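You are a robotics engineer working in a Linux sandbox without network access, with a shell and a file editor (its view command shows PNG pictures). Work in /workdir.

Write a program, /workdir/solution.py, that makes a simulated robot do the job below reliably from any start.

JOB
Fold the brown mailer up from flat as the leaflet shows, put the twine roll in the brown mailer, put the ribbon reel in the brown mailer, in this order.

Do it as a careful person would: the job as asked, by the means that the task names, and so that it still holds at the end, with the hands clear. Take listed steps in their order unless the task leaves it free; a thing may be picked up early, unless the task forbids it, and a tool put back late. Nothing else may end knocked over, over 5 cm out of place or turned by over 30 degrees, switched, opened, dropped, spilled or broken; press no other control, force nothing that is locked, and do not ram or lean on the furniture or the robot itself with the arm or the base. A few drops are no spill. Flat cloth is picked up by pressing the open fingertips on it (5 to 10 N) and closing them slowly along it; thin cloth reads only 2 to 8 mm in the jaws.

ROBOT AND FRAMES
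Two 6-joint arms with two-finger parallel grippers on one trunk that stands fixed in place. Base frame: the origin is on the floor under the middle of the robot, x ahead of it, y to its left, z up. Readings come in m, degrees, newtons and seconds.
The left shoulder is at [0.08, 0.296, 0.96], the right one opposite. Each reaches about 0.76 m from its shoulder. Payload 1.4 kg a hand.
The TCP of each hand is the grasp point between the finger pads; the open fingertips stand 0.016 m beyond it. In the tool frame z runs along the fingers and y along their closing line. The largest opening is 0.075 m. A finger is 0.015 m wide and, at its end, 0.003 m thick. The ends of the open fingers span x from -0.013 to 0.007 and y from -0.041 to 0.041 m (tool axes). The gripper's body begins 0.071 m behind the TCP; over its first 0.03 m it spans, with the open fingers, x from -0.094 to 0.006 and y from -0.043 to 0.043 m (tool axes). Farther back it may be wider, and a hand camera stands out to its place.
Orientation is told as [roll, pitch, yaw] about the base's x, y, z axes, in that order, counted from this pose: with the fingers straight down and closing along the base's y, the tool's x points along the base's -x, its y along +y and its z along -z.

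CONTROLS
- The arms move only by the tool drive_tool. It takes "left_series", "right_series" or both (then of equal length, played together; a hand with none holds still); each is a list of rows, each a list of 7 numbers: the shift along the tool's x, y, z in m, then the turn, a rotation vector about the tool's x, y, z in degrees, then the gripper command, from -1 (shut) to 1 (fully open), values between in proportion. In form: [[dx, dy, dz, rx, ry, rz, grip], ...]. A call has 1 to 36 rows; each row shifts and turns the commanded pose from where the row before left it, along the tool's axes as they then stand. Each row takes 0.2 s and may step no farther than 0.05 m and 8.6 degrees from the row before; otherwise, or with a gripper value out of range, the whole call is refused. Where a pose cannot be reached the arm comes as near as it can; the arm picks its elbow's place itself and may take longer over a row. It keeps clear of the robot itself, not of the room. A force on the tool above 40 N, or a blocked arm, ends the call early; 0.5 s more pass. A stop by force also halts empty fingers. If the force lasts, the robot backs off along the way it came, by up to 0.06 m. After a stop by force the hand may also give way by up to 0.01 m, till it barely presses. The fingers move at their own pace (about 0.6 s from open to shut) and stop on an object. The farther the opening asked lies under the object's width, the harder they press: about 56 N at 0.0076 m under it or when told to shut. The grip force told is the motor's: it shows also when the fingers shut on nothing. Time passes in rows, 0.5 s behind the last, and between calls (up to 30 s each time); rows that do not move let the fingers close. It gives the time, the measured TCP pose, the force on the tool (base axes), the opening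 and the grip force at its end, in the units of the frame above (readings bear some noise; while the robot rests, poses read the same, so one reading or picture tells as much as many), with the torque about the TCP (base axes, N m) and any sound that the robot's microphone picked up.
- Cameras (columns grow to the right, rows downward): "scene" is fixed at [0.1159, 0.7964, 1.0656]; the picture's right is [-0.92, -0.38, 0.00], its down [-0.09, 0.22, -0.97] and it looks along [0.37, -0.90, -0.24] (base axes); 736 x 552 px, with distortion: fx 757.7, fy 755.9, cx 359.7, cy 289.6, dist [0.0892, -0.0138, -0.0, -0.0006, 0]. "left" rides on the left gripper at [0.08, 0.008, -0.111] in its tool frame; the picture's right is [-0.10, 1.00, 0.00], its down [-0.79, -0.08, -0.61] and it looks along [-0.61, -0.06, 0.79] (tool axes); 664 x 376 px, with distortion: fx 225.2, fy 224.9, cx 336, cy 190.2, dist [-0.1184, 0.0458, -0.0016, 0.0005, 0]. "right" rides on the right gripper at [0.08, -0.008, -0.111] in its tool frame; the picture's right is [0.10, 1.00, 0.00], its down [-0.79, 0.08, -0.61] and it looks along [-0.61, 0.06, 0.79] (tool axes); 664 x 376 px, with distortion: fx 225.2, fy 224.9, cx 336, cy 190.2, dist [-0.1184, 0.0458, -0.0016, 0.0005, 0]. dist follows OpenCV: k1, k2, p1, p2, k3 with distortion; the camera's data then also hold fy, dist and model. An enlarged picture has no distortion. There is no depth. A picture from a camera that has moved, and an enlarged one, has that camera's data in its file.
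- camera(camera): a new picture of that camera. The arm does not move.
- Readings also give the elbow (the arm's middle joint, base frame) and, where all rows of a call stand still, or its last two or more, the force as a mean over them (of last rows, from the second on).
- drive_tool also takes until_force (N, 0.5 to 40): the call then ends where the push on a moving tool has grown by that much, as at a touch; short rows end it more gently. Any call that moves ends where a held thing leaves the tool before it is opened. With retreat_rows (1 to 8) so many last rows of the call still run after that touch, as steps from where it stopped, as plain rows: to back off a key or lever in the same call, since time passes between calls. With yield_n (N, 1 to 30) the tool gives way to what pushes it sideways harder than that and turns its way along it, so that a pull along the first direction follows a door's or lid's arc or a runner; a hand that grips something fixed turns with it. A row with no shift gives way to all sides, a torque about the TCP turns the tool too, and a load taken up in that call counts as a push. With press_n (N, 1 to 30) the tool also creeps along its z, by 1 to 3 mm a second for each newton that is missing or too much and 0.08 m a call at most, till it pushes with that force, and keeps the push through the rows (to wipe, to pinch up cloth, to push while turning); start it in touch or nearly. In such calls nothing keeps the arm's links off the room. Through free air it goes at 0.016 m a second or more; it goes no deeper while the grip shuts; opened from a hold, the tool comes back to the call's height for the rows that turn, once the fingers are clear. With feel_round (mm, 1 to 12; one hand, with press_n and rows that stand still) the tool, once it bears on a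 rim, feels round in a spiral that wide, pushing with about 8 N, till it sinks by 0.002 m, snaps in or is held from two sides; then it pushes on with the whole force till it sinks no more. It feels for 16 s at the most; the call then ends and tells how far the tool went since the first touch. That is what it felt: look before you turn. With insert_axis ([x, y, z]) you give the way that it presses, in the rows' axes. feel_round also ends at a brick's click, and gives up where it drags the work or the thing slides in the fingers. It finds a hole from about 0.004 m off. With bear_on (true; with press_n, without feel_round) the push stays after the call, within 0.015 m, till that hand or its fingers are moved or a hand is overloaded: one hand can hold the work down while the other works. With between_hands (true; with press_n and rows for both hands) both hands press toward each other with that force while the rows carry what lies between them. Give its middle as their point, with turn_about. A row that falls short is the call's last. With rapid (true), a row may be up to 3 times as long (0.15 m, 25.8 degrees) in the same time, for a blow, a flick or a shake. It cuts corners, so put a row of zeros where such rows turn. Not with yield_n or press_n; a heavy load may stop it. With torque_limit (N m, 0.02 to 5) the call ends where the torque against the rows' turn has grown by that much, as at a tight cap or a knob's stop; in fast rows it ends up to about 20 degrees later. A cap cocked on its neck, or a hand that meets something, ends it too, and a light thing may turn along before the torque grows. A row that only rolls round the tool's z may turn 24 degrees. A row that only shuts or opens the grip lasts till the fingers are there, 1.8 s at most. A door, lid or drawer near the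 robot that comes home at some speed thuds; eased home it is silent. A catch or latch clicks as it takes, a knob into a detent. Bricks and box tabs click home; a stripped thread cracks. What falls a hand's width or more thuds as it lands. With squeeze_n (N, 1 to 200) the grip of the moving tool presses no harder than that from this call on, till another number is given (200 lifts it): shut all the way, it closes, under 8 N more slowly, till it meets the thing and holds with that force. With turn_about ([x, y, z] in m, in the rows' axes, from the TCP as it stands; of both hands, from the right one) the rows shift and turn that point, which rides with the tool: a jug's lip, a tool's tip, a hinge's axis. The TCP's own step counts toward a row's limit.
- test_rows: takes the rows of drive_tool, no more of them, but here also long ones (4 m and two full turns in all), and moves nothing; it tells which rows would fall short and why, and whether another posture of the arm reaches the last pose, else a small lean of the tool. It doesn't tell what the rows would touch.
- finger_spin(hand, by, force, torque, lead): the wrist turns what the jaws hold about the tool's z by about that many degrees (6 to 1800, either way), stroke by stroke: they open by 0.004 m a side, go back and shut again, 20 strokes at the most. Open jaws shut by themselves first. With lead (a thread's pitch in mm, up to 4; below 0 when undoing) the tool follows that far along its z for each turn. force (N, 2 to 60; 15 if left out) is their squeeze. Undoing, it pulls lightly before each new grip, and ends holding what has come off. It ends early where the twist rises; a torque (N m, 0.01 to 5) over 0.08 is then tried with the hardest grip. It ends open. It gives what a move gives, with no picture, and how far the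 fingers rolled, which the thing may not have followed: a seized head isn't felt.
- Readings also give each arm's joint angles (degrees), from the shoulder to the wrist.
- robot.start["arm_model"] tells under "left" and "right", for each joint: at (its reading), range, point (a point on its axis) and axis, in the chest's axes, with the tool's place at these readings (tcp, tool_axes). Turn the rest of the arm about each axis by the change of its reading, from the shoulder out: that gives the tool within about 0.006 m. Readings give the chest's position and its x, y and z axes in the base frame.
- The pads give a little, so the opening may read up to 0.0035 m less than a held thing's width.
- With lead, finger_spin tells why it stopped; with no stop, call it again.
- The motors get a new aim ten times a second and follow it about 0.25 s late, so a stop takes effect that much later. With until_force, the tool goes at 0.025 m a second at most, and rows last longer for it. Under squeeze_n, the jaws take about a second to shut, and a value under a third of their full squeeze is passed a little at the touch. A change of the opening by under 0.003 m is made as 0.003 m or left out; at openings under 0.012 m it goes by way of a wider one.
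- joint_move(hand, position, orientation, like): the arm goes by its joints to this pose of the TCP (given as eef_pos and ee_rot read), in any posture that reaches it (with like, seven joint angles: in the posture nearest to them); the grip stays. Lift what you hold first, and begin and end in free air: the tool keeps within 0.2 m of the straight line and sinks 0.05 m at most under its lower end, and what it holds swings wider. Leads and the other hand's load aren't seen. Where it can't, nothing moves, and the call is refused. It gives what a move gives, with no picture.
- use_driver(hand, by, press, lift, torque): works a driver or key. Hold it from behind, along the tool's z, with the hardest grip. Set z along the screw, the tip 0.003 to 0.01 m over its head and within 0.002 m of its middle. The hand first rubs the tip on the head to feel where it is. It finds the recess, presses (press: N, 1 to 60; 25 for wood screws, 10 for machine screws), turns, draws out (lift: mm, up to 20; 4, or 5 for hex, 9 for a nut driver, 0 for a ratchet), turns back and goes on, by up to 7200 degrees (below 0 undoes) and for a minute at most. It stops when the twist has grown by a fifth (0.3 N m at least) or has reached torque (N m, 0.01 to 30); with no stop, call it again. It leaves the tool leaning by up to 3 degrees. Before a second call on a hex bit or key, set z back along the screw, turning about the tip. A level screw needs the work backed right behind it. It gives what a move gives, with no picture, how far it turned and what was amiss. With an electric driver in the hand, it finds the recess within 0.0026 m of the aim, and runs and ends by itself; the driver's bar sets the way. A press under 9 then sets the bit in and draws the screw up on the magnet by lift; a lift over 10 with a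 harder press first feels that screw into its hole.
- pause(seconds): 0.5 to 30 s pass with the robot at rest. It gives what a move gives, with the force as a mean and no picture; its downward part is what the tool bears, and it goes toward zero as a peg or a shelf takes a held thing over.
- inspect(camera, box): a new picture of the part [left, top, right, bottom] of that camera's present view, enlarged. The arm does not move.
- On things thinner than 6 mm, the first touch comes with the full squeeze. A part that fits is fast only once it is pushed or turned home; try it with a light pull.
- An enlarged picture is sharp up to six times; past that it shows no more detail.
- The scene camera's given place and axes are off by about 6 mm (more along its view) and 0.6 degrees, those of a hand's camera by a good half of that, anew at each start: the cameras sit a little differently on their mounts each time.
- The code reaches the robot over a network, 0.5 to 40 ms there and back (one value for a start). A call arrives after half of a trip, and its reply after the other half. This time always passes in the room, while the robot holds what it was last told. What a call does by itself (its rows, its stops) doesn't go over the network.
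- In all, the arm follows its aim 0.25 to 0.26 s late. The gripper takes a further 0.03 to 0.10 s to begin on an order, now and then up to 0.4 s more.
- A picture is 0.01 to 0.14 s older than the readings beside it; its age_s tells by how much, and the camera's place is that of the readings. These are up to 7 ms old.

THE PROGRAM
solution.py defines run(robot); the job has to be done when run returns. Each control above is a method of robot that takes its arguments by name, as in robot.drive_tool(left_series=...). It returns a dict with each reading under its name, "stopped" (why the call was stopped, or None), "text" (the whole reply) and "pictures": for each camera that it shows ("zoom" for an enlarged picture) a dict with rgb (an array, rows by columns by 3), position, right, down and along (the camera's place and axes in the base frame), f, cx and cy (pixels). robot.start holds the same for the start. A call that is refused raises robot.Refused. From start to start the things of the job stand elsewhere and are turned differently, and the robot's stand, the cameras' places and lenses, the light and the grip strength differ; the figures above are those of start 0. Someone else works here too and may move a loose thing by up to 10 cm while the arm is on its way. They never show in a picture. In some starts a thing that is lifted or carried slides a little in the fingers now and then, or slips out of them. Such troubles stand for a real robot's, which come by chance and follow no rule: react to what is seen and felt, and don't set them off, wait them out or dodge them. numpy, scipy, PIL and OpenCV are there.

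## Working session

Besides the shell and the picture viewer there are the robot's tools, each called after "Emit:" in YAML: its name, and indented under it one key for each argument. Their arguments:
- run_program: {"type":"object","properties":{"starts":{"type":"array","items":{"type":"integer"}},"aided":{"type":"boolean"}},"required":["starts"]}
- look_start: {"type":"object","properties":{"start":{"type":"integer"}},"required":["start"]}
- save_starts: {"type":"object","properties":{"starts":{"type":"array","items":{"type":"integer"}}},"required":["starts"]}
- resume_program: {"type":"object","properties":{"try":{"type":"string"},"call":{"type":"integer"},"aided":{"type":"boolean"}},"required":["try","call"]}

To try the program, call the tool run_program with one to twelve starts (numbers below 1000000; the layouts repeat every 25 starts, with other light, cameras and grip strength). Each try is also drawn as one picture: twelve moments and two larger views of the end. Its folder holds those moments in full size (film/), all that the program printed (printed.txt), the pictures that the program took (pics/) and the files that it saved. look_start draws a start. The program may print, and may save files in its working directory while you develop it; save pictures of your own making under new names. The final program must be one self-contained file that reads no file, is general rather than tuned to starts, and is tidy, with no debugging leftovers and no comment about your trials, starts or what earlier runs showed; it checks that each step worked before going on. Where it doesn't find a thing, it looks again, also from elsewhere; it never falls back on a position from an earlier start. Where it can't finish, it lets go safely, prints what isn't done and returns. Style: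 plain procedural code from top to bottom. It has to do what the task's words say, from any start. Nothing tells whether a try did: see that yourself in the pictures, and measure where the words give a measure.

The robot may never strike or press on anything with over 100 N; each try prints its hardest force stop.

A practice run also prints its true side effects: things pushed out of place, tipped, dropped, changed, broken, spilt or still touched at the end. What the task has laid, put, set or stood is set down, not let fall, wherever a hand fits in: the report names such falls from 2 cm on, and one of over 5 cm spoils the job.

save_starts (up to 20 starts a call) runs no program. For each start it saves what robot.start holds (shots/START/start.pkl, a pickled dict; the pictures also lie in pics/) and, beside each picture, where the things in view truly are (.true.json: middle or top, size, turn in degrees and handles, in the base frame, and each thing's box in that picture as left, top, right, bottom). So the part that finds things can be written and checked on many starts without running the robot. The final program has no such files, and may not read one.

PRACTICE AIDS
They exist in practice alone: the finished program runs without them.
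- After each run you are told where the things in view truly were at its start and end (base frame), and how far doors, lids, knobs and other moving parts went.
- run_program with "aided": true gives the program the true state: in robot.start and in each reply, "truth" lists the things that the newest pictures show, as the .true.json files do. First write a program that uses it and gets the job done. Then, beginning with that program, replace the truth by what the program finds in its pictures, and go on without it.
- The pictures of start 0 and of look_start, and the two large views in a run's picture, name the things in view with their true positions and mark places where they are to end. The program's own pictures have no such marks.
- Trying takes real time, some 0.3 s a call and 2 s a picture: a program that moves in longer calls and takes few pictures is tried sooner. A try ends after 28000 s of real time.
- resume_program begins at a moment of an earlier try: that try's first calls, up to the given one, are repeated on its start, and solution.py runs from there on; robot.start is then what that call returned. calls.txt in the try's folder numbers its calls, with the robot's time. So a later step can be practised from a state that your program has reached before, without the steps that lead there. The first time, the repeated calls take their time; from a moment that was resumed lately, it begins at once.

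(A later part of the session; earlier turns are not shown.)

```bash
cd /workdir && cat src/b_vis.py src/c_cal.py
```

```text
# ---------------------------------------------------------------- the blank

THICK = 0.003


def make_blank():
    """Panels in mm: u along the box, v toward the lid. Each has its parent, hinge and outline."""
    ear = [(85, 54.4), (127.6, 54.6), (131.3, 58.5), (131.3, 86.5), (106.6, 100.5), (85, 102.2)]
    wing = [(77, 107), (83.9, 108.2), (91.4, 111.7), (99.5, 118.5), (107.6, 128.1), (120.1, 148.7),
            (120, 180.8), (77, 196.6)]
    outer = [(88.2, -51.5), (94, -52.7), (141.3, -52.7), (141.3, 52.7), (94, 52.7), (88.2, 51.5)]
    top = [(141.3, -48.8), (148.2, -48.4), (148.2, 48.4), (141.3, 48.8)]
    inner = [(148.2, -48.4), (197.8, -45.6), (197.8, -10), (200.6, -8), (200.6, 8), (197.8, 10),
             (197.8, 45.6), (148.2, 48.4)]

    def both(half):
        return half + [(-u, v) for u, v in half[::-1] if u]

    parts = {
        'base': (None, (0, 0), (1, 0), both([(88.2, -51.5), (88.2, 51.5)])),
        'front': ('base', (0, -51.5), (-1, 0),
                  both([(0, -93.2), (5.5, -94.6), (9.6, -98.6), (10.9, -104), (85, -104), (85, -51.5)])),
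        'back': ('base', (0, 51.5), (1, 0), both([(84.8, 51.5), (84.8, 104.5)])),
        'lid': ('back', (0, 104.5), (1, 0), both([(77, 104.5), (77, 204.5)])),
        'tuck': ('lid', (0, 204.5), (1, 0),
                 both([(72, 204.5), (72, 228), (70.6, 236.1), (65.8, 243.4), (58.6, 248), (50.6, 249.7)]))}
    for h, s in SIDE.items():
        for name, parent, hinge, shape in (
                ('front ear', 'front', 85, [(u, -v) for u, v in ear]), ('back ear', 'back', 85, ear),
                ('wing', 'lid', 77, wing), ('outer', 'base', 88.2, outer),
                ('top', h + ' outer', 141.3, top), ('inner', h + ' top', 148.2, inner)):
            parts[h + ' ' + name] = parent, (s * hinge, 0), (0, -s), [(s * u, v) for u, v in shape]
    blank = {}
    for name, (parent, point, axis, shape) in parts.items():
        shape = np.array(shape, float)
        if cv2.contourArea(shape.astype(np.float32), True) < 0:
            shape = shape[::-1]
        loops = [shape]
        if name == 'base':
            loops += [A([-1, 1], [1, 1], [1, -1], [-1, -1]) * [2.35, 10.85] + [u, 0] for u in (-81.2, 81.2)]
        loops = [np.c_[loop / 1000, np.full(len(loop), THICK / 2)] for loop in loops]
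        points, tangents = [], []
        for loop in loops:
            for a, b in zip(loop, np.roll(loop, -1, 0)):
                n = max(1, round(np.linalg.norm(b - a) / 0.004))
                points += [a + (b - a) * (i + 0.5) / n for i in range(n)]
                tangents += [unit(b - a)] * n
        blank[name] = dict(parent=parent, point=A(*point, THICK * 500) / 1000, axis=A(*axis, 0), loops=loops,
                           points=np.array(points), tangents=np.array(tangents),
                           chain=blank[parent]['chain'] + [name] if parent else [])
    return blank


BLANK = make_blank()


def panels(X, folds):
    """The pose of every panel, from the base's pose and the folds in degrees."""
    T = {'base': X}
    for name, p in BLANK.items():
        if p['parent']:
            R, t = T[p['parent']]
            Q = rot(*(p['axis'] * folds.get(name, 0.)))
            T[name] = R @ Q, t + R @ (p['point'] - Q @ p['point'])
    return T


# ---------------------------------------------------------------- pictures

def camera_pose(pic):
    return np.stack([pic['right'], pic['down'], pic['along']], 1), np.array(pic['position'])


def corrected(pic, offset, mount):
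    """Where the camera of a picture stood, given the arm's joint offsets and the mount's error."""
    R, t = pic['told']
    if pic['camera'] in HANDS:
        q, (p, Q), _ = pic['arms'][pic['camera']]
        p1, Q1 = shifted(pic['camera'], q, (p, Q), offset)
        R, t = Q1 @ Q.T @ R, p1 + Q1 @ Q.T @ (t - p)
    return R @ rot(*mount[3:]), t + R @ mount[:3] / 1000


def place_camera(pic):
    R, pic['position'] = corrected(pic, S['offset'].get(pic['camera']), S['mount'][pic['camera']])
    pic['right'], pic['down'], pic['along'] = R.T
    return pic


def project(pic, P):
    P = np.atleast_2d(P) - pic['position']
    z = P @ pic['along']
    x, y = P @ pic['right'] / z, P @ pic['down'] / z
    k1, k2, p1, p2 = pic.get('dist', np.zeros(5))[:4]
    r2 = x * x + y * y
    g = 1 + k1 * r2 + k2 * r2 * r2
    x, y = x * g + 2 * p1 * x * y + p2 * (r2 + 2 * x * x), y * g + p1 * (r2 + 2 * y * y) + 2 * p2 * x * y
    return np.stack([pic['f'] * x + pic['cx'], pic.get('fy', pic['f']) * y + pic['cy']], 1)


def in_view(pic, P, margin=0):
    d = np.atleast_2d(P) - pic['position']
    z, q, size = d @ pic['along'], project(pic, P), A(*pic['rgb'].shape[1::-1])
    return ((z > 0.02) & (np.linalg.norm(d, axis=1) < 2.4 * z)
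            & np.all((q > margin) & (q < size - 1 - margin), 1))


def sample(image, q):
    q = np.asarray(q, np.float32)
    grid = q.reshape(q.shape[0], -1, 2)
    return cv2.remap(image, grid[..., 0], grid[..., 1], cv2.INTER_LINEAR,
                     borderMode=cv2.BORDER_REPLICATE).reshape(q.shape[:-1])


def pixels(pic, P):
    """Fixed-point pixels for drawing; what lies beside or behind the camera goes far out of the picture."""
    d = P - pic['position']
    z = d @ pic['along']
    ahead = np.linalg.norm(d - z[:, None] * pic['along'], axis=1) / 2.3 + 1e-3
    return np.round(project(pic, P + np.maximum(ahead - z, 0)[:, None] * pic['along']) * 8).astype(np.int32)


def hand_parts(opening):
    """The hand as convex lumps, in the tool's axes."""
    def block(xs, ys, zs):
        return [(x, y, z) for x in xs for y in ys for z in zs]

    parts = [block((-96, 8), (-48, 48), (-60, -84)), block((-78, -10), (-34, 34), (-84, -200)),
             block((-20, 90), (-6, 6), (-112, -128))]
    for s in (-1, 1):
        levels = [block(xs, (s * opening / 2, s * (opening / 2 + thick)), (z,)) for xs, thick, z in (
            ((-10, 1), 3, 16), ((-33, 4), 14, -15), ((-50, 5), 20, -26), ((-92, 7), 30, -41), ((-92, 7), 30, -60))]
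        parts += [a + b for a, b in zip(levels, levels[1:])]
    return [np.array(part, float) / 1000 for part in parts]


def robot_mask(pic):
    """Where the robot may hide the table."""
    mask = np.zeros(pic['rgb'].shape[:2], np.uint8)
    cube = A(*[(x, y, z) for x in (-1, 1) for y in (-1, 1) for z in (-1, 1)])
    for h, (q, pose, opening) in pic['arms'].items():
        p, R = shifted(h, q, pose, S['offset'][h])
        parts = [part @ R.T + p for part in hand_parts(opening)]
        if h == pic['camera']:
            parts = parts[:2] + parts[3:]
        else:
            points = forward(h, q + S['offset'][h])[2]
            parts += [np.r_[a + 0.032 * cube, b + 0.032 * cube] for a, b in zip(points[1:], points[2:])]
            parts.append((A(0.09, 0, -0.12) + 0.018 * cube) @ R.T + p)
        for part in parts:
            if ((part - pic['position']) @ pic['along']).max() > 0.01:
                cv2.fillConvexPoly(mask, cv2.convexHull(pixels(pic, part)), 1, shift=3)
    spare = int(min(pic['f'] * (0.03 if pic['camera'] in HANDS else 0.006), 30))
    return cv2.dilate(mask, np.ones((2 * spare + 1,) * 2)).astype(np.float32)


def read_colours(pic):
    image = cv2.GaussianBlur(pic['rgb'].astype(np.float32), (0, 0), 0.8)
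    L, cast = np.log(image + 3), np.float32(S['cast'].get(pic['camera'], (0, 0)))
    pic['red'], pic['yellow'] = L[..., 0] - L[..., 1] - cast[0], L[..., 1] - L[..., 2] - cast[1]
    pic['light'] = image.mean(2)
    pic['warm'] = pic['red'] + pic['yellow']
    pic['card'] = np.clip((pic['warm'] + 0.02) / 0.38, 0, 1) * np.clip((0.45 - pic['red']) / 0.18, 0, 1)


def develop(pic, camera):
    pic = {k: np.array(v) if isinstance(v, list) else v for k, v in pic.items()}
    pic.update(camera=camera, told=camera_pose(pic), arms={h: (joints(h), reading(h), width(h)) for h in HANDS})
    place_camera(pic)
    read_colours(pic)
    pic['robot'] = robot_mask(pic)
    return pic


def wait(seconds):
    S['last'] = S['robot'].pause(seconds=seconds)


def look(camera):
    """A picture, taken once the camera's arm has come to rest."""
    for _ in range(4 if camera in HANDS else 0):
        before = reading(camera)[0]
        wait(0.5)
        if np.linalg.norm(reading(camera)[0] - before) < 0.0005:
            break
    reply = S['robot'].camera(camera=camera)
    S['truth'] = reply.get('truth')  # DEV
    return develop(reply['pictures'][camera], camera)


# ---------------------------------------------------------------- fitting the mailer to pictures

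def silhouette(pic, T):
    mask = np.zeros(pic['rgb'].shape[:2], np.uint8)
    for name, (R, t) in T.items():
        loops = [(a[:, None] + (np.roll(a, -1, 0) - a)[:, None] * np.arange(4)[:, None] / 4).reshape(-1, 3)
                 for a in BLANK[name]['loops']]
        for face in (-THICK / 2, THICK / 2):
            cv2.fillPoly(mask, [pixels(pic, (a + A(0, 0, face)) @ R.T + t) for a in loops], 1, shift=3)
    return mask.astype(np.float32)


def find_edges(pic, T, reach):
    """Points of the model's outline, with the card's edge found near each, its normal and its panel."""
    P = np.vstack([BLANK[n]['points'] @ R.T + t for n, (R, t) in T.items()])
    along = np.vstack([BLANK[n]['tangents'] @ R.T for n, (R, t) in T.items()])
    face = np.vstack([np.tile(R[:, 2], (len(BLANK[n]['points']), 1)) for n, (R, t) in T.items()])
    names = np.concatenate([[n] * len(BLANK[n]['points']) for n in T])
    outward = unit(np.cross(along, P - pic['position']))
    outward *= np.sign(np.sum(outward * np.cross(along, face), 1))[:, None]
    P = P + face * np.sign(np.sum(outward * face, 1))[:, None] * THICK / 2
    ok = in_view(pic, P, 4)
    q = np.where(ok[:, None], project(pic, P), 0)
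    t = unit(project(pic, P + 1e-4 * along) - q)
    n = project(pic, P + 1e-4 * outward) - q
    n = unit(n - t * np.sum(n * t, 1)[:, None])
    mask = silhouette(pic, T)
    ok &= (sample(mask, q + 2.5 * n) < 0.3) & (sample(mask, q + 4 * n) < 0.3) & (sample(mask, q - 2 * n) > 0.5)
    P, q, n, t, names = P[ok], q[ok], n[ok], t[ok], names[ok]
    if not len(P):
        return P, q, n, names, names
    due = names[sample(pic['robot'], q) < 0.5]
    k = 8
    s = np.arange(-reach - k / 2, reach + k / 2 + 0.1, 0.5)
    line = q[:, None] + s[:, None] * n[:, None]
    profile = sum(sample(pic['card'], line + j * t[:, None]) for j in (-1.5, 0, 1.5)) / 3
    total, i = np.cumsum(np.c_[np.zeros(len(P)), profile], 1), np.arange(k, len(s) - k)
    drop = ((total[:, i] - total[:, i - k]) - (total[:, i + k + 1] - total[:, i + 1])) / k
    drop[:, :] *= sample(pic['robot'], line[:, i]) < 0.5
    best = i[np.argmax(drop * (1 - 0.3 * (s[i] / reach) ** 2), 1)]
    window = profile[np.arange(len(P))[:, None], best[:, None] + np.arange(-k, k + 1)]
    high, low = window[:, :3].mean(1), window[:, -3:].mean(1)
    part = np.clip((window - low[:, None]) / np.maximum(high - low, 0.05)[:, None], 0, 1)
    edge = q + (s[best] + 0.5 * (part.sum(1) - k - 0.5))[:, None] * n
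    ok = (drop[np.arange(len(P)), best - k] > 0.35) & (high > 0.55)
    ok &= np.all((edge > 4) & (edge < A(*mask.shape[::-1]) - 5), 1)
    return P[ok], edge[ok], n[ok], names[ok], due


def fit(pics, X, folds, loose, spread, reaches=(24, 24, 16, 10, 6, 4, 3, 3)):
    """Fit the pose and the loose folds ({name: degrees of doubt}) to the card's outline.
    spread is the doubt about the pose: three shifts in mm and three turns in degrees."""
    folds, names = dict(folds), list(loose)
    prior = np.r_[A(*spread[:3]) / 1000, np.radians([*spread[3:], *loose.values()])] ** -2.
    moved = np.zeros(len(prior))
    for reach in reaches:
        T, rows, gaps, found, due = panels(X, folds), [], [], [], []
        for pic in pics:
            scale = max(1, pic['f'] / 400)
            P, edge, n, panel, wanted = find_edges(pic, T, int(np.ceil(reach * scale ** (1 if reach > 4 else 0.5))))
            q = project(pic, P)
            G = np.stack([np.sum((project(pic, P + 1e-5 * d) - q) * n, 1) / 1e-5 for d in np.eye(3)], 1)
            J = np.c_[G, np.cross(P - X[1], G), np.zeros((len(P), len(names)))]
            for j, name in enumerate(names):
                R, t = T[name]
                arm = np.cross(R @ BLANK[name]['axis'], P - R @ BLANK[name]['point'] - t)
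                J[:, 6 + j] = np.sum(arm * G, 1) * np.isin(panel, [c for c in BLANK if name in BLANK[c]['chain']])
            rows.append(J / scale)
            gaps.append(np.sum((edge - q) * n, 1) / scale)
            found.append(panel)
            due.append(wanted)
        J, gap, noise, d = np.vstack(rows), np.concatenate(gaps), max(0.6, reach / 6), np.zeros(len(prior))
        for k in range(8):
            w = (1 + ((gap - J @ d) / (noise * (3 if k < 2 else 1))) ** 2) ** (-1. if k < 5 else -2.) / (3 * noise) ** 2
            H = J.T @ (J * w[:, None]) + np.diag(prior)
            d = np.linalg.solve(H, J.T @ (w * gap) - moved * prior)
        moved += d
        X = rot(*np.degrees(d[3:6])) @ X[0], X[1] + d[:3]
        for j, name in enumerate(names):
            folds[name] = folds.get(name, 0.) + np.degrees(d[6 + j])
    found, due, cov = np.concatenate(found)[np.abs(gap - J @ d) < 1.5], np.concatenate(due), np.linalg.inv(H)
    return dict(X=X, folds=folds, cov=cov, hits=len(found), share=len(found) / max(len(due), 1),
                doubt={name: np.degrees(cov[6 + j, 6 + j] ** 0.5) for j, name in enumerate(names)},
                found={name: int(np.sum(found == name)) for name in BLANK},
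                due={name: int(np.sum(due == name)) for name in BLANK})


CELL = 0.004
GRID = np.stack(np.meshgrid(np.arange(0.1, 0.9, CELL), np.arange(-0.6, 0.7, CELL), indexing='ij'), 2)


def from_above(pic, layer, height):
    """A layer of the picture as it lies on a level plane, and which cells are in plain view."""
    P = np.c_[GRID.reshape(-1, 2), np.full(GRID[..., 0].size, TABLE + height)]
    q = project(pic, P).reshape(GRID.shape)
    return sample(layer, q), in_view(pic, P, 2).reshape(GRID.shape[:2]) & (sample(pic['robot'], q) < 0.5)


def search_flat(pic, yaws):
    """Likely poses of the flat blank anywhere on the table, the best first."""
    card, seen = from_above(pic, 2 * pic['card'] - 1, THICK)
    card, found = np.pad(np.where(seen, card, 0).astype(np.float32), 70), []
    for yaw in yaws:
        shape = np.zeros((141, 141), np.uint8)
        for p in BLANK.values():
            corners = (p['loops'][0] @ rot(z=yaw).T)[:, 1::-1] / CELL + 70
            cv2.fillPoly(shape, [np.round(corners * 8).astype(np.int32)], 1, shift=3)
        pattern = 2 * shape.astype(np.float32) - cv2.dilate(shape, np.ones((11, 11)))
        score = cv2.matchTemplate(card, pattern, cv2.TM_CCORR)
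        peak = np.unravel_index(np.argmax(score), score.shape)
        found.append((score[peak], yaw, peak))
    found.sort(reverse=True)
    return [flat_pose(*GRID[peak], yaw) for i, (_, yaw, peak) in enumerate(found)
            if all(abs(wrap(yaw - better[1])) > 6 for better in found[:i])][:4]


def learn_cast(pic, T):
    """The camera's colour cast, from the known colour of the card."""
    card = (cv2.erode(silhouette(pic, T), np.ones((9, 9))) > 0) & (pic['robot'] < 0.5)
    if pic['camera'] not in S['cast'] and card.sum() > 2000:
        S['cast'][pic['camera']] = np.median(pic['red'][card]) - 0.16, np.median(pic['yellow'][card]) - 0.27


# ---------------------------------------------------------------- calibration on the flat blank

VIEWS = ((0, 0, 0), (0, -22, 12), (0, 20, 25), (0, 48, 0), (30, 40, 10), (50, 15, 0), (90, -10, 0), (90, -25, 20),
         (80, 0, 25), (45, -10, 20), (0, -5, 28), (-35, 15, 10))
FREE = (20, 20, 20, 5, 5, 5)


def view_pose(h, target, R, distance=0.26):
    """A pose with these axes from which the hand's camera sees the target, fingers well above the table."""
    sight = R @ A(-0.35, 0, 0.94)
    p = target - distance * sight - R @ A(0.08, 0, -0.111)
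    lowest = min((part @ R.T + p)[:, 2].min() for part in hand_parts(0))
    return p + sight / sight[2] * max(0, TABLE + 0.085 - lowest), R


def sight_flat(pic, near=None):
    """The flat blank's pose as this picture alone tells it."""
    yaws = range(0, 360, 4) if near is None else yaw_of(near) + np.arange(-12, 13, 4)
    for X in search_flat(pic, yaws) + ([] if near is None else [near]):
        F = fit([pic], X, {}, {}, FREE)
        if F['hits'] > 90 and F['share'] > 0.75:
            learn_cast(pic, panels(F['X'], {}))
            return F
    return None


def find_flat():
    """The flat blank's pose to within a few centimetres."""
    for h in (None, 'right', 'left'):
        if h:
            approach(h, (*view_pose(h, A(0.48, 0, TABLE), DOWN, 0.33), 0))
        F = sight_flat(look(h or 'scene'))
        if h:
            retire(h)
        if F:
            return flat_pose(*F['X'][1][:2], yaw_of(F['X']))
    return None


def solve_errors(views, X):
    """Joint offsets, camera mounts and the blank's pose that best explain all views of it."""
    weights = [np.linalg.inv(np.linalg.cholesky(F['cov'] + play(pic, F))) for pic, F in views]

    def unpack(x):
        return (dict(left=x[0:6], right=x[6:12]), dict(left=x[12:18], right=x[18:24], scene=x[24:30]),
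                flat_pose(X[1][0] + x[30] / 1000, X[1][1] + x[31] / 1000, yaw_of(X) + x[32]))

    def misfit(x):
        offset, mount, (R, t) = unpack(x)
        out = []
        for (pic, F), weight in zip(views, weights):
            Rc, tc = corrected(pic, offset.get(pic['camera']), mount[pic['camera']])
            Rp, tp = camera_pose(pic)
            Q = Rp @ Rc.T
            out.append(weight @ np.r_[tp + Q @ (t - tc) - F['X'][1], np.radians(rotvec(Q @ R @ F['X'][0].T))])
        prior = np.r_[[0.7, 0.7, 1.5, 2.5, 2.5, 2.5] * 2, [3.5, 3.5, 5, 0.4, 0.4, 0.4] * 2, 6, 6, 10, 0.7, 0.7, 0.7,
                      50, 50, 10]
        return np.r_[np.concatenate(out), x / prior]

    solution = least_squares(misfit, np.zeros(33), loss='soft_l1', f_scale=2.5)
    S['offset'], S['mount'], S['X'] = unpack(solution.x)
    return np.sqrt(np.mean(solution.fun[:-33].reshape(-1, 6) ** 2, 1))


def play(pic, F):
    """How much a camera's place wavers from view to view, as a doubt about what it sees."""
    d = F['X'][1] - pic['position']
    lever = np.eye(6)
    lever[:3, 3:] = np.cross(np.eye(3), d).T
    return lever @ np.diag(np.r_[[0.0008] * 3, np.radians([0.12] * 3)] ** 2) @ lever.T


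def calibrate():
    """Learn the errors of arms and cameras from many views of the flat blank. False if it moved meanwhile."""
    X = find_flat()
    if X is None:
        return False
    first = look('scene')
    views = [(first, sight_flat(first, X))]
    target = np.clip(X[1] + X[0] @ A(0, 0.05, 0), [0.42, -0.08, 0], [0.5, 0.08, 1])
    for h in HANDS:
        s = SIDE[h]
        for az, tilt, lean in VIEWS:
            poses = [view_pose(h, target - k * A(0.02, 0.02 * s, 0), stance(s * az, s * tilt, lean)) for k in range(5)]
            poses = [pose for pose in poses if inverse(h, *pose)[1] > 8]
            if poses and go(h, *swing(h, *poses[0], 0), step=0.045):
                pic = look(h)
                views.append((pic, sight_flat(pic, X)))
        retire(h)
    last = look('scene')
    views.append((last, sight_flat(last, X)))
    if views[0][1] and views[-1][1]:
        before, after = (project(last, BLANK['base']['points'] @ F['X'][0].T + F['X'][1]) for _, F in (views[0], views[-1]))
        if np.linalg.norm(after - before, axis=1).mean() > 2.5:
            return False
    views = [view for view in views if view[1]]
    if len(views) < 10:
        return False
    misfit = solve_errors(views, X)
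    print('misfit', np.round(np.sort(misfit)[-4:], 1), len(views))  # DEV
    return all(sum(pic['camera'] == h and m < 3 for (pic, F), m in zip(views, misfit)) >= 5 for h in HANDS)
```

```bash
cd /workdir && cat src/c_find.py src/d_fold.py
```

```text
# ---------------------------------------------------------------- the table and the two things

THINGS = {'twine roll': (0.025, 0.038, 0.005), 'ribbon reel': (0.027, 0.020, 0)}
OVERVIEWS = ((0.33, 0.28, -4), (0.36, 0.28, 28), (0.42, 0.12, 5), (0.42, 0.4, 15))


def ramp(v, low, high):
    return np.clip((v - low) / (high - low), 0, 1)


def prepare(pic):
    """Mark what the robot and the mailer cover in a picture."""
    mailer = silhouette(pic, panels(S['X'], S['folds']))
    pic['covered'] = np.maximum(pic['robot'], cv2.dilate(mailer, np.ones((7, 7))))
    return pic


def likeness(pic, name, places, gap):
    """From 0 to 1, how much the picture looks as if the thing stood at each of the places."""
    radius, height, rounding = THINGS[name]
    rim = A(*[(cos(a), sin(a), 0) for a in range(0, 360, 20)])
    foot = np.c_[places, np.full(len(places), TABLE)][:, None]
    behind = np.sum((pic['position'] - foot) * rim, 2) < radius
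    level = foot + A(0, 0, 1) * np.where(behind, height - rounding, rounding)[..., None]
    points = np.stack([level + (radius - gap) * rim, level + (radius + gap) * rim,
                       foot + A(0, 0, height) + 0.45 * radius * rim], 1)
    q = project(pic, points.reshape(-1, 3)).reshape(*points.shape[:3], 2)
    seen = in_view(pic, points.reshape(-1, 3), 2).reshape(q.shape[:3]) & (sample(pic['covered'], q) < 0.5)
    red, yellow, light = (sample(pic[k], q).transpose(1, 0, 2) for k in ('red', 'yellow', 'light'))
    light = np.log(light + 3)
    contrast = np.sqrt((red[0] - red[1]) ** 2 + (yellow[0] - yellow[1]) ** 2 + 0.04 * (light[0] - light[1]) ** 2)
    outline = ramp(contrast, 0.03, 0.1) * ramp(red[1], 0.04, 0) * ramp(yellow[1], 0.25, 0.18)
    if name == 'twine roll':
        top = ramp(red[2] + yellow[2], 0.15, 0.27) * ramp(red[2], 0.35, 0.28) * ramp(red[2], 0.03, 0.08)
    else:
        top = ramp(light[2] - np.median(light[1], 1)[:, None], -0.05, 0.15) * ramp(red[2], -0.025, 0)
        top *= ramp(yellow[2], 0.2, 0.15) * ramp(yellow[2], 0, 0.035)
    return np.prod([np.mean(valid * score, 1) / np.maximum(np.mean(valid, 1), 0.75)
                    for valid, score in ((seen[:, 0] & seen[:, 1], outline), (seen[:, 2], top))], 0)


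def spot(pic, name, near=None):
    """How well the thing is seen, and where on the table."""
    places = GRID[::2, ::2].reshape(-1, 2)
    places = places[(np.abs(places[:, 0] - 0.48) < 0.3) & (np.abs(places[:, 1]) < 0.56)]
    if near is not None:
        places = places[np.linalg.norm(places - near, axis=1) < 0.15]
    coarse = likeness(pic, name, places, 0.008)
    steps = np.arange(-0.012, 0.0121, 0.001)
    around = places[np.argmax(coarse)] + np.stack(np.meshgrid(steps, steps), 2).reshape(-1, 2)
    fine = likeness(pic, name, around, 0.004)
    return (coarse.max() + fine.max()) / 2, np.average(around, 0, np.maximum(fine - 0.85 * fine.max(), 0) + 1e-9)


def overview(h, x, y, lean):
    approach(h, (A(x, -SIDE[h] * y, 1), stance(0, 0, lean), 0))
    return prepare(look(h))


def find_thing(name, pics=()):
    """Note where a thing stands, looking from more and more places until it is plainly seen."""
    found = [spot(pic, name) for pic in pics]
    for view in OVERVIEWS[2 if pics else 0:]:
        for h in HANDS if name == 'twine roll' else HANDS[::-1]:
            if not any(score > 0.8 for score, _ in found):
                found.append(spot(overview(h, *view), name))
                retire(h)
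    score, place = max(found, key=lambda sighting: sighting[0])
    print('found', name, np.round([f[0] for f in found], 2), place * 1000, titem(name))  # DEV
    S['at'][name] = place
    return score > 0.6


def area(shapes):
    """The cells of the grid under these outlines."""
    mask = np.zeros(GRID.shape[:2], np.uint8)
    for shape in shapes:
        cv2.fillPoly(mask, [np.round((shape[:, 1::-1] - GRID[0, 0, ::-1]) / CELL * 8).astype(np.int32)], 1, shift=3)
    return mask > 0


def cell(places):
    index = np.round((places[..., :2] - GRID[0, 0]) / CELL).astype(int)
    return tuple(np.clip(index, 0, A(*GRID.shape[:2]).astype(int) - 1).T)


def footprint(X, folds):
    return [BLANK[name]['loops'][0] @ R.T + t for name, (R, t) in panels(X, folds).items()]


def distance_to(cells):
    return cv2.distanceTransform((~cells).astype(np.uint8), cv2.DIST_L2, 5) * CELL


def table_colours(pics):
    """The colours of the table's plane as most pictures show them, its brightness being 1."""
    views = []
    for pic in pics:
        covered, seen = from_above(pic, pic['covered'], 0)
        layers = np.array([from_above(pic, pic[k], 0)[0] for k in ('red', 'yellow', 'light')])
        seen &= covered < 0.5
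        middle = seen & (np.abs(GRID[..., 0] - 0.48) < 0.14) & (np.abs(GRID[..., 1]) < 0.27)
        if middle.any():
            layers[2] /= np.median(layers[2][middle])
            views.append(np.where(seen, layers, np.inf))
    views = np.sort(views, 0)
    return np.take_along_axis(views, np.maximum(np.isfinite(views).sum(0) - 1, 0)[None] // 2, 0)[0]


def survey(pics):
    """Find the table's edges and the leaflet that stands at its back."""
    red, yellow, light = table_colours(pics)
    x, y, seen = GRID[:, 0, 0], GRID[0, :, 1], np.isfinite(red)
    for place in S['at'].values():
        seen &= np.linalg.norm(GRID - place, axis=2) > 0.06
    foreign = seen & ((np.abs(red + 0.05) > 0.1) | (np.abs(yellow + 0.025) > 0.1))

    def share(cells, band, axis):
        return np.compress(band, cells, axis).sum(axis) / np.maximum(np.compress(band, seen, axis).sum(axis), 6)

    near = x[(x < 0.45) & (share(foreign, np.abs(y) < 0.25, 1) > 0.6)].max(initial=x[seen.any(1)][0])
    left = y[(y > 0.2) & (share(foreign, np.abs(x - near - 0.2) < 0.15, 0) > 0.7)].min(initial=0.6)
    floor = share(seen & (red > 0.3), np.abs(x - near - 0.06) < 0.04, 0) > 0.5
    right = y[(y < -0.15) & floor].max(initial=-1)
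    right = right if right > -1 else min(place[1] for place in S['at'].values()) - 0.05
    white = seen & (light > 1.35) & (red + yellow > 0) & (GRID[..., 0] > near + 0.3) & (y > right) & (y < left)
    white = cv2.morphologyEx(white.astype(np.uint8), cv2.MORPH_OPEN, np.ones((2, 6))) > 0
    S['leaflet'] = np.maximum.accumulate(white, 0)
    S['edges'] = near, x[white.any(1)].min(initial=0.8), right, left


# ---------------------------------------------------------------- keeping track of the mailer

def match(pic, X, folds):
    loose = {name: 10 for name, angle in folds.items() if angle and not name.endswith('ear')}
    return fit([pic], X, folds, loose, (10, 10, 1.5, 0.3, 0.3, 4), (16, 12, 8, 6, 4, 3, 3))


def merit(F):
    return F['hits'] * (1.5 - 0.5 / max(F['share'], 0.01))


def search_near(pic):
    """Poses within about 12 cm of the last known one whose outline covers the most card."""
    card, steps = (2 * pic['card'] - 1) * (1 - pic['robot']), np.arange(-0.12, 0.121, 0.024)
    poses = [flat_pose(S['X'][1][0] + dx, S['X'][1][1] + dy, yaw_of(S['X']) + turn)
             for dx in steps for dy in steps for turn in (-20, 0, 20)]
    return sorted(poses, key=lambda X: -np.sum(card * silhouette(pic, panels(X, S['folds']))))[:4]


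def observe(h, *guesses):
    """Update the mailer's pose and folds from a new picture. The guesses are other ways that its flaps may stand.
    Tells how far it lay from where it was thought to be."""
    states = [{**S['folds'], **guess} for guess in ({}, *guesses)]
    for camera in (h, 'scene', OTHER[h]):
        pic = look(camera)
        best = max((match(pic, S['X'], folds) for folds in states), key=merit)
        if best['share'] < 0.7 and not S['pins']:
            best = max([best] + [match(pic, X, folds) for X in search_near(pic) for folds in states], key=merit)
        told(pic, best)  # DEV
        if best['share'] > 0.55 and best['hits'] > 40:
            moved = np.linalg.norm((best['X'][1] - S['X'][1])[:2])
            S['X'], S['folds'] = flat_pose(*best['X'][1][:2], yaw_of(best['X'])), best['folds']
            return moved
    raise Stuck('the mailer is no longer seen as it should stand')


# ---------------------------------------------------------------- hands on the mailer

FLAPS = {'front': (0, -51.5, 0, 52.5), 'back': (0, 51.5, 180, 53), 'tuck': (0, 204.5, 180, 45.2),
         'right inner': (148.2, 0, 90, 51), 'left inner': (-148.2, 0, -90, 51),
         'right outer': (88.2, 0, 90, 53), 'left outer': (-88.2, 0, -90, 53), 'floor': (0, 0, 90, 0)}
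TIP = (-4, 0, 16)


def frame(flap, X=None):
    """Axes on the table under a flap's crease: x along the crease, y away from the flap.
    The floor's stand under its middle, with x toward the lid."""
    R, t = X or S['X']
    u, v, turn, _ = FLAPS[flap]
    return R @ rot(z=turn), t + R @ A(u, v, 0) / 1000


def tool_pose(F, place, R, tip=TIP):
    R = F[0] @ R
    return F[1] + (F[0] @ A(*place) - R @ A(*tip)) / 1000, R


def aim(h, F, place, R, tip=TIP, opening=None, push=None):
    """The waypoint that brings a point of the hand to a place in the frame F (both in mm)."""
    p, R = tool_pose(F, place, R, tip)
    if not S.get('quiet') and inverse(h, p, R)[1] < 0: print('  !! reach', h, np.round(inverse(h, p, R)[0]), np.round(p, 2))  # DEV
    force = None if push is None else F[0] @ A(*push)
    return (*command(h, p, R, force, p + R @ A(*tip) / 1000), opening)


def tip_place(h, F, tip=TIP):
    p, R = true_pose(h)
    return F[0].T @ ((p - F[1]) * 1000 + R @ A(*tip))


def toe(lean):
    """The lowest point along the fingertip's width."""
    return np.interp(lean, (-6, 6), (-10, 1))


def margin(h, F, poses):
    return min(inverse(h, *tool_pose(F, place, R))[1] for place, R in poses)


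def natural(h, F, places, tilt):
    """The tool's axes with this tilt in which these places are easiest to reach."""
    options = [(stance(0, tilt, lean, flip), lean) for lean in (0, 10, 20) for flip in (False, True)]
    return max(options, key=lambda o: min(margin(h, F, [(place, o[0]) for place in places]), 10) - o[1] / 10)[0]


def hover(h, flap, place, R, *guesses, height=0.86):
    """Look at the mailer from above a flap, and follow it if it has moved."""
    for _ in range(3):
        approach(h, aim(h, frame(flap), place, R, opening=75), height)
        if observe(h, *guesses) < 0.012:
            break


def pin(h, *way):
    """Bear down at the first waypoint until unpin, which leaves by the others."""
    S['pins'][h] = way
    go(h, way[0], step=0.012, still=1)


def unpin(h):
    way = S['pins'].pop(h)
    go(h, *way[1:-1], step=0.012, still=1)
    go(h, way[-1], step=0.02)
    rep('unpin')  # DEV
    retire(h)


def hold(h, F, place, R, press=20):
    """Pin the mailer's floor with the closed fingertips."""
    x, y = place
    off = aim(h, F, A(x, y, 3) - R[:, 2] * 75 / -R[2, 2], R, opening=0)
    approach(h, off)
    go(h, aim(h, F, (x, y, 12), R), step=0.02, still=1)
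    go(h, aim(h, F, (x, y, 3), R, push=(0, 0, -3)), step=0.004)
    pin(h, aim(h, F, (x, y, 3), R, push=(0, 0, -press)), aim(h, F, (x, y, 3), R), aim(h, F, (x, y, 10), R), off)
    rep('hold', h, F)  # DEV


# ---------------------------------------------------------------- starting a crease, moving the mailer

def crack_point(h, flap, grasp, z, tilt, opening, press=0.):
    """The waypoint that sets the inner finger on the card behind a crease, the outer one being at the flap's edge."""
    along, lean, flip = grasp
    return aim(h, frame(flap), (along, 70.5 - FLAPS[flap][3], z), stance(0, tilt, lean, flip),
               (toe(lean), (1 - 2 * flip) * (opening / 2 + 1.5), 16), push=(0, 0, -press))


def crack(h, flap, grasp):
    """One finger pins the card behind a crease while the other squeezes the flap's edge up."""
    def point(*args):
        return crack_point(h, flap, grasp, *args)

    go(h, point(45, 3.5, 75), point(12, 3.5, 75), still=1)
    go(h, point(3, 3.5, 75, 3), step=0.004)
    go(h, point(3, 3.5, 75, 20), step=0.012, still=1)
    rep('  press', h, frame(flap), (toe(grasp[1]), (1 - 2 * grasp[2]) * 39, 16))  # DEV
    set_grip(h, 0, squeeze_n=15, still=1)
    w = width(h)
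    if w > 40:
        go(h, *[point(3, -t, w - 0.1 * t, 20) for t in np.linspace(-3.5, 29, 8)[1:]], step=0.05)
        rep(f'  top {w:.1f} {width(h):.1f}', h, frame(flap), (toe(grasp[1]), (1 - 2 * grasp[2]) * w / 2, 16))  # DEV
        go(h, point(3, -29, w - 3, 6)[:2] + (75,), still=1)
    go(h, point(40, -10, 75)[:2] + (75,), point(80, 0, 75))
    rep(f'cracked {w:.1f}')  # DEV


def grasps(*places):
    """Ways to stand over a flap: the place along its crease, the lean and which way round."""
    return [(along, lean, flip) for along in places for lean in (0, 12, 25) for flip in (0, 1)]


FRONT_GRASPS = grasps(-30, 30, -60, 60)


def choose_crack(hands, flap, options):
    """How easily the flap can be cracked at best, and by which hand and grasp."""
    def ease(h, grasp):
        poses = (100, 0, 75), (3, 3.5, 75, 20), (3, -29, 55, 20)
        spare = min(inverse(h, *crack_point(h, flap, grasp, *pose)[:2])[1] for pose in poses)
        return min(spare, 12) + spare / 20 - grasp[1] / 5 - abs(grasp[0]) / 60

    S['quiet'] = 1  # DEV
    best = max([(ease(h, grasp), h, grasp) for h in hands for grasp in options], key=lambda option: option[0])
    print('ajar', flap, best); S['quiet'] = 0  # DEV
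    return best


def set_ajar(h, flap, grasp, wanted):
    """Crack a flap's crease until the flap stays up by this angle."""
    for attempt in range(6):
        hover(h, flap, (grasp[0], -20, 85), stance(0, 0, *grasp[1:]))
        angle = S['folds'].get(flap, 0)
        if angle > wanted - 2 * max(attempt - 2, 0):
            return
        if attempt < 5:
            crack(h, flap, grasp)
            S['folds'][flap] = max(angle, 0) + 9
    raise Stuck(f'the {flap} flap does not come up')


def on_table(place):
    return np.eye(3), A(*place[:2], TABLE)


def pull(goal, press=5):
    """Slide the flat blank toward a place with the fingertips pressed on its floor."""
    h, R = 'left' if S['X'][1][1] > 0 else 'right', stance(0, 0, 20)
    hover(h, 'floor', (0, 0, 85), frame('floor')[0].T @ R)
    F, G, toward = on_table(S['X'][1]), on_table(goal[1]), unit(goal[1] - S['X'][1])
    go(h, aim(h, F, (0, 0, 12), R, opening=0), step=0.02, still=1)
    go(h, aim(h, F, (0, 0, 3), R, push=(0, 0, -press)), step=0.005, still=1)
    go(h, aim(h, G, (0, 0, 3), R, push=press * (0.45 * toward - A(0, 0, 1))), step=0.008, still=2)
    rep('pulled', h, G)  # DEV
    S['X'] = flat_pose(*true_pose(h)[0][:2], yaw_of(S['X']))
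    go(h, aim(h, on_table(S['X'][1]), (0, 0, 10), R), aim(h, on_table(S['X'][1]), (0, 0, 85), R, opening=75))
    observe(h)
    retire(h)


def pinch(h, along, lean, flip):
    """Close the fingers on the front wall as it stands, which brings it upright. Gives the tips' height on it."""
    F, length, angle = frame('front'), FLAPS['front'][3], S['folds']['front']
    depth = min(26, length * sin(angle) - 1.5)
    z, edge = 1.5 + length * sin(angle) - depth, -length * cos(angle)
    face = edge + depth * cos(angle) / sin(angle)
    R, tip, gap = stance(0, 0, lean, flip), (toe(lean), 0, 16), min(abs(face - edge) + 30, 75)

    def point(y, z, opening, **more):
        return aim(h, F, (along, y, z), R, tip, opening, **more)

    middle, height = (edge + face) / 2, length + 1.5 - depth
    go(h, point(middle, 80, gap), point(middle, z + 10, gap), still=1)
    go(h, point(middle, z, gap, push=(0, 0, -2 * (z < 5))), step=0.005, still=1)
    rep('  around', h, F, tip)  # DEV
    for opening in np.arange(gap - 10, 11.9, -5):
        a = max(min(angle, 180 - angle), np.degrees(np.arctan2(depth + 3, opening)))
        y = middle if a <= angle or angle > 90 else opening / 2 - length * cos(a)
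        step = point(y, 1.5 + length * sin(a) - depth, opening, push=(0, 0, -2 * (angle < 60)))
        go(h, step, step=0.008, squeeze_n=30)
    go(h, *[step[:2] + (0,)] * 2, point(0, height, 0, push=(0, 0, -1.5)), step=0.008, still=1)
    set_grip(h, 0, squeeze_n=200, still=1)
    rep(f'pinched {width(h):.1f}', h, F, tip)  # DEV
    return height


def drag(h, grasp, way):
    """Pinch the front wall and draw the mailer through these poses."""
    along, lean, flip = grasp
    R, tip, before = stance(0, 0, lean, flip), (toe(lean), 0, 16), S['folds']['front']
    height = pinch(h, *grasp)
    if 1 < width(h) < 5:
        go(h, *[aim(h, frame('front', X), (along, 0, height), R, tip, push=(0, 0, -1.5)) for X in way],
           step=0.012, turn=4, still=2)
        S['X'] = min(way, key=lambda X: np.linalg.norm(tip_place(h, frame('front', X), tip)[:2] - (along, 0))
                     + np.linalg.norm(rotvec((X[0] @ R).T @ true_pose(h)[1])))
        S['folds']['front'] = max(before, 45)
        rep(f'dragged {width(h):.1f}', h, frame('front'))  # DEV
    F, rest = frame('front'), S['folds']['front']
    y = -(height + 52) / 2 * cos(rest)
    go(h, aim(h, F, (along, y, max(12, height * sin(rest))), R, tip, 50), step=0.012, still=1)
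    go(h, aim(h, F, (along, y, 85), R, tip))
    rep('let go')  # DEV
    hover(h, 'front', (along, -20, 85), R, {'front': before})


def route(X, goal):
    """Poses from one place to another, drawn back where the blank would brush the leaflet."""
    gap, turn, way = distance_to(S['leaflet']), wrap(yaw_of(goal) - yaw_of(X)), []
    for share in np.linspace(0, 1, 9)[1:]:
        x, y, _ = X[1] + share * (goal[1] - X[1])
        for back in np.arange(0, 0.05, 0.004):
            pose = flat_pose(x - back, y, yaw_of(X) + share * turn)
            if gap[cell(np.vstack(footprint(pose, S['folds'])))].min() > 0.015:
                break
        way.append(pose)
    return way


def choose_grasp(hands, way):
    """The hand and its grasp on the front wall that take the mailer farthest along the way, and how far that is."""
    options = []
    for h in hands:
        for grasp in FRONT_GRASPS:
            along, lean, flip = grasp
            R, spare = stance(0, 0, lean, flip), []
            for X in [S['X']] + way:
                spare.append(margin(h, frame('front', X), [((along, -25, 110), R), ((along, -25, 0), R)]))
                if spare[-1] < 4:
                    spare.pop()
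                    break
            if spare:
                options.append((4 * len(spare) + min(*spare, 15) - lean / 5 - abs(along) / 15, h, grasp, len(spare) - 1))
    if not options:
        raise Stuck('the front wall is out of reach')
    return max(options)[1:]


def at_station(goal):
    return np.linalg.norm(S['X'][1] - goal[1]) < 0.03 and abs(wrap(yaw_of(S['X']) - yaw_of(goal))) < 6


def move_mailer(hands, goal):
    """Draw the mailer to a pose by its front wall, in as many grasps as it takes."""
    for _ in range(6):
        h, grasp, steps = choose_grasp(hands, route(S['X'], goal))
        print('grasp', h, grasp, steps)  # DEV
        retire(OTHER[h])
        planned = S['X']
        hover(h, 'front', (grasp[0], -20, 85), stance(0, 0, *grasp[1:]))
        if np.linalg.norm(S['X'][1] - planned[1]) < 0.02:
            drag(h, grasp, route(S['X'], goal)[:max(steps, 1)])
        if at_station(goal) and S['folds']['front'] > 30:
            return retire(h)
    raise Stuck('the mailer could not be moved to where both hands reach it')


# ---------------------------------------------------------------- the front and back walls

def wall_point(h, F, along, R, angle, force=1., radius=40):
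    """The waypoint of a fingertip that pushes a wall up from outside."""
    normal = A(0, sin(angle), cos(angle))
    place = A(along, -radius * cos(angle), 1.5 + radius * sin(angle)) - 3 * normal
    return aim(h, F, place, R, push=normal * force * (0.033 * angle + 0.8) * 40 / radius)


def overfold(h, flap, along, R, start):
    """Bend a wall well past upright, hold it there and let it come back slowly."""
    F = frame(flap)
    go(h, *[wall_point(h, F, along, R, a) for a in (*np.arange(start, 135, 15), 140)],
       wall_point(h, F, along, R, 142, 1.5), step=0.008)
    rep('  over', h, F)  # DEV
    wait(25)
    go(h, *[wall_point(h, F, along, R, a, max(0, (a - 90) / 60)) for a in range(135, 60, -10)], step=0.008)
    go(h, aim(h, F, (along, -70, 60), R))
    rep('raised', h, F)  # DEV


def raise_front(h):
    for _ in range(3):
        along = -22 * np.sign(frame('front')[0][0, 0])
        hover(h, 'front', (along, -60, 85), natural(h, frame('front'), [(along, -60, 120)], 0))
        F, angle = frame('front'), S['folds']['front']
        hold(OTHER[h], F, (along, 65), natural(OTHER[h], F, [(along, 65, 3), (along, 110, 120)], -35))
        R = natural(h, F, [(along, -80, 50), (along, 30, 25)], 48)
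        approach(h, aim(h, F, (along, -80, 50), R, opening=0), 0.85)
        go(h, aim(h, F, (along, -62, 8 + angle / 4), R), wall_point(h, F, along, R, angle - 10, 0), step=0.015)
        overfold(h, 'front', along, R, angle)
        unpin(OTHER[h])
        S['folds']['front'] = 80
        hover(h, 'front', (along, -90, 85), natural(h, F, [(along, -90, 120)], 0), {'front': angle})
        if S['folds']['front'] > 66:
            return retire(h)
    raise Stuck('the front wall does not stay up')


def raise_back(h):
    """Slide a fingertip under the tuck flap, swing the lid up with the back wall, and bend that past upright."""
    for _ in range(3):
        before = dict(S['folds'])
        if before.get('back', 0) < 25:
            set_ajar(h, 'tuck', choose_crack([h], 'tuck', grasps(0, -20, 20))[2], 16)
        F = frame('back')
        hold(OTHER[h], F, (0, 54), natural(OTHER[h], F, [(0, 54, 3), (0, 100, 120)], -32))
        R = natural(h, F, [(0, -225, 40), (0, -200, 150), (0, 25, 140), (0, 35, 30)], 55)
        approach(h, aim(h, F, (0, -225, 40), R, opening=0))
        z = np.clip(0.4 * FLAPS['tuck'][3] * sin(S['folds']['tuck']), 2.5, 8)
        go(h, aim(h, F, (0, -215, z + 8), R), still=1)
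        go(h, aim(h, F, (0, -212, z), R), step=0.004)
        go(h, aim(h, F, (0, -188, z + 1), R), aim(h, F, (0, -172, 22), R), step=0.01)
        rep('  under', h, F)  # DEV
        for angle, radius in ((23, 158), (45, 142), (65, 140), (85, 140), (100, 135), (96, 95), (96, 50)):
            go(h, wall_point(h, F, 0, R, angle, 1, radius), step=0.015)
            rep(f'  swing {angle} {radius}', h, F)  # DEV
        overfold(h, 'back', 0, R, 100)
        go(h, aim(h, F, (0, -200, 90), R))
        retire(h)
        unpin(OTHER[h])
        S['folds'].update(back=76, lid=-8)
        hover(OTHER[h], 'front', (0, -60, 100), natural(OTHER[h], frame('front'), [(0, -60, 120)], 0),
              {'back': 50}, {'back': before.get('back', 0), 'lid': 0})
        if S['folds']['back'] > 60:
            return
        retire(OTHER[h])
    raise Stuck('the back wall does not stay up')
```

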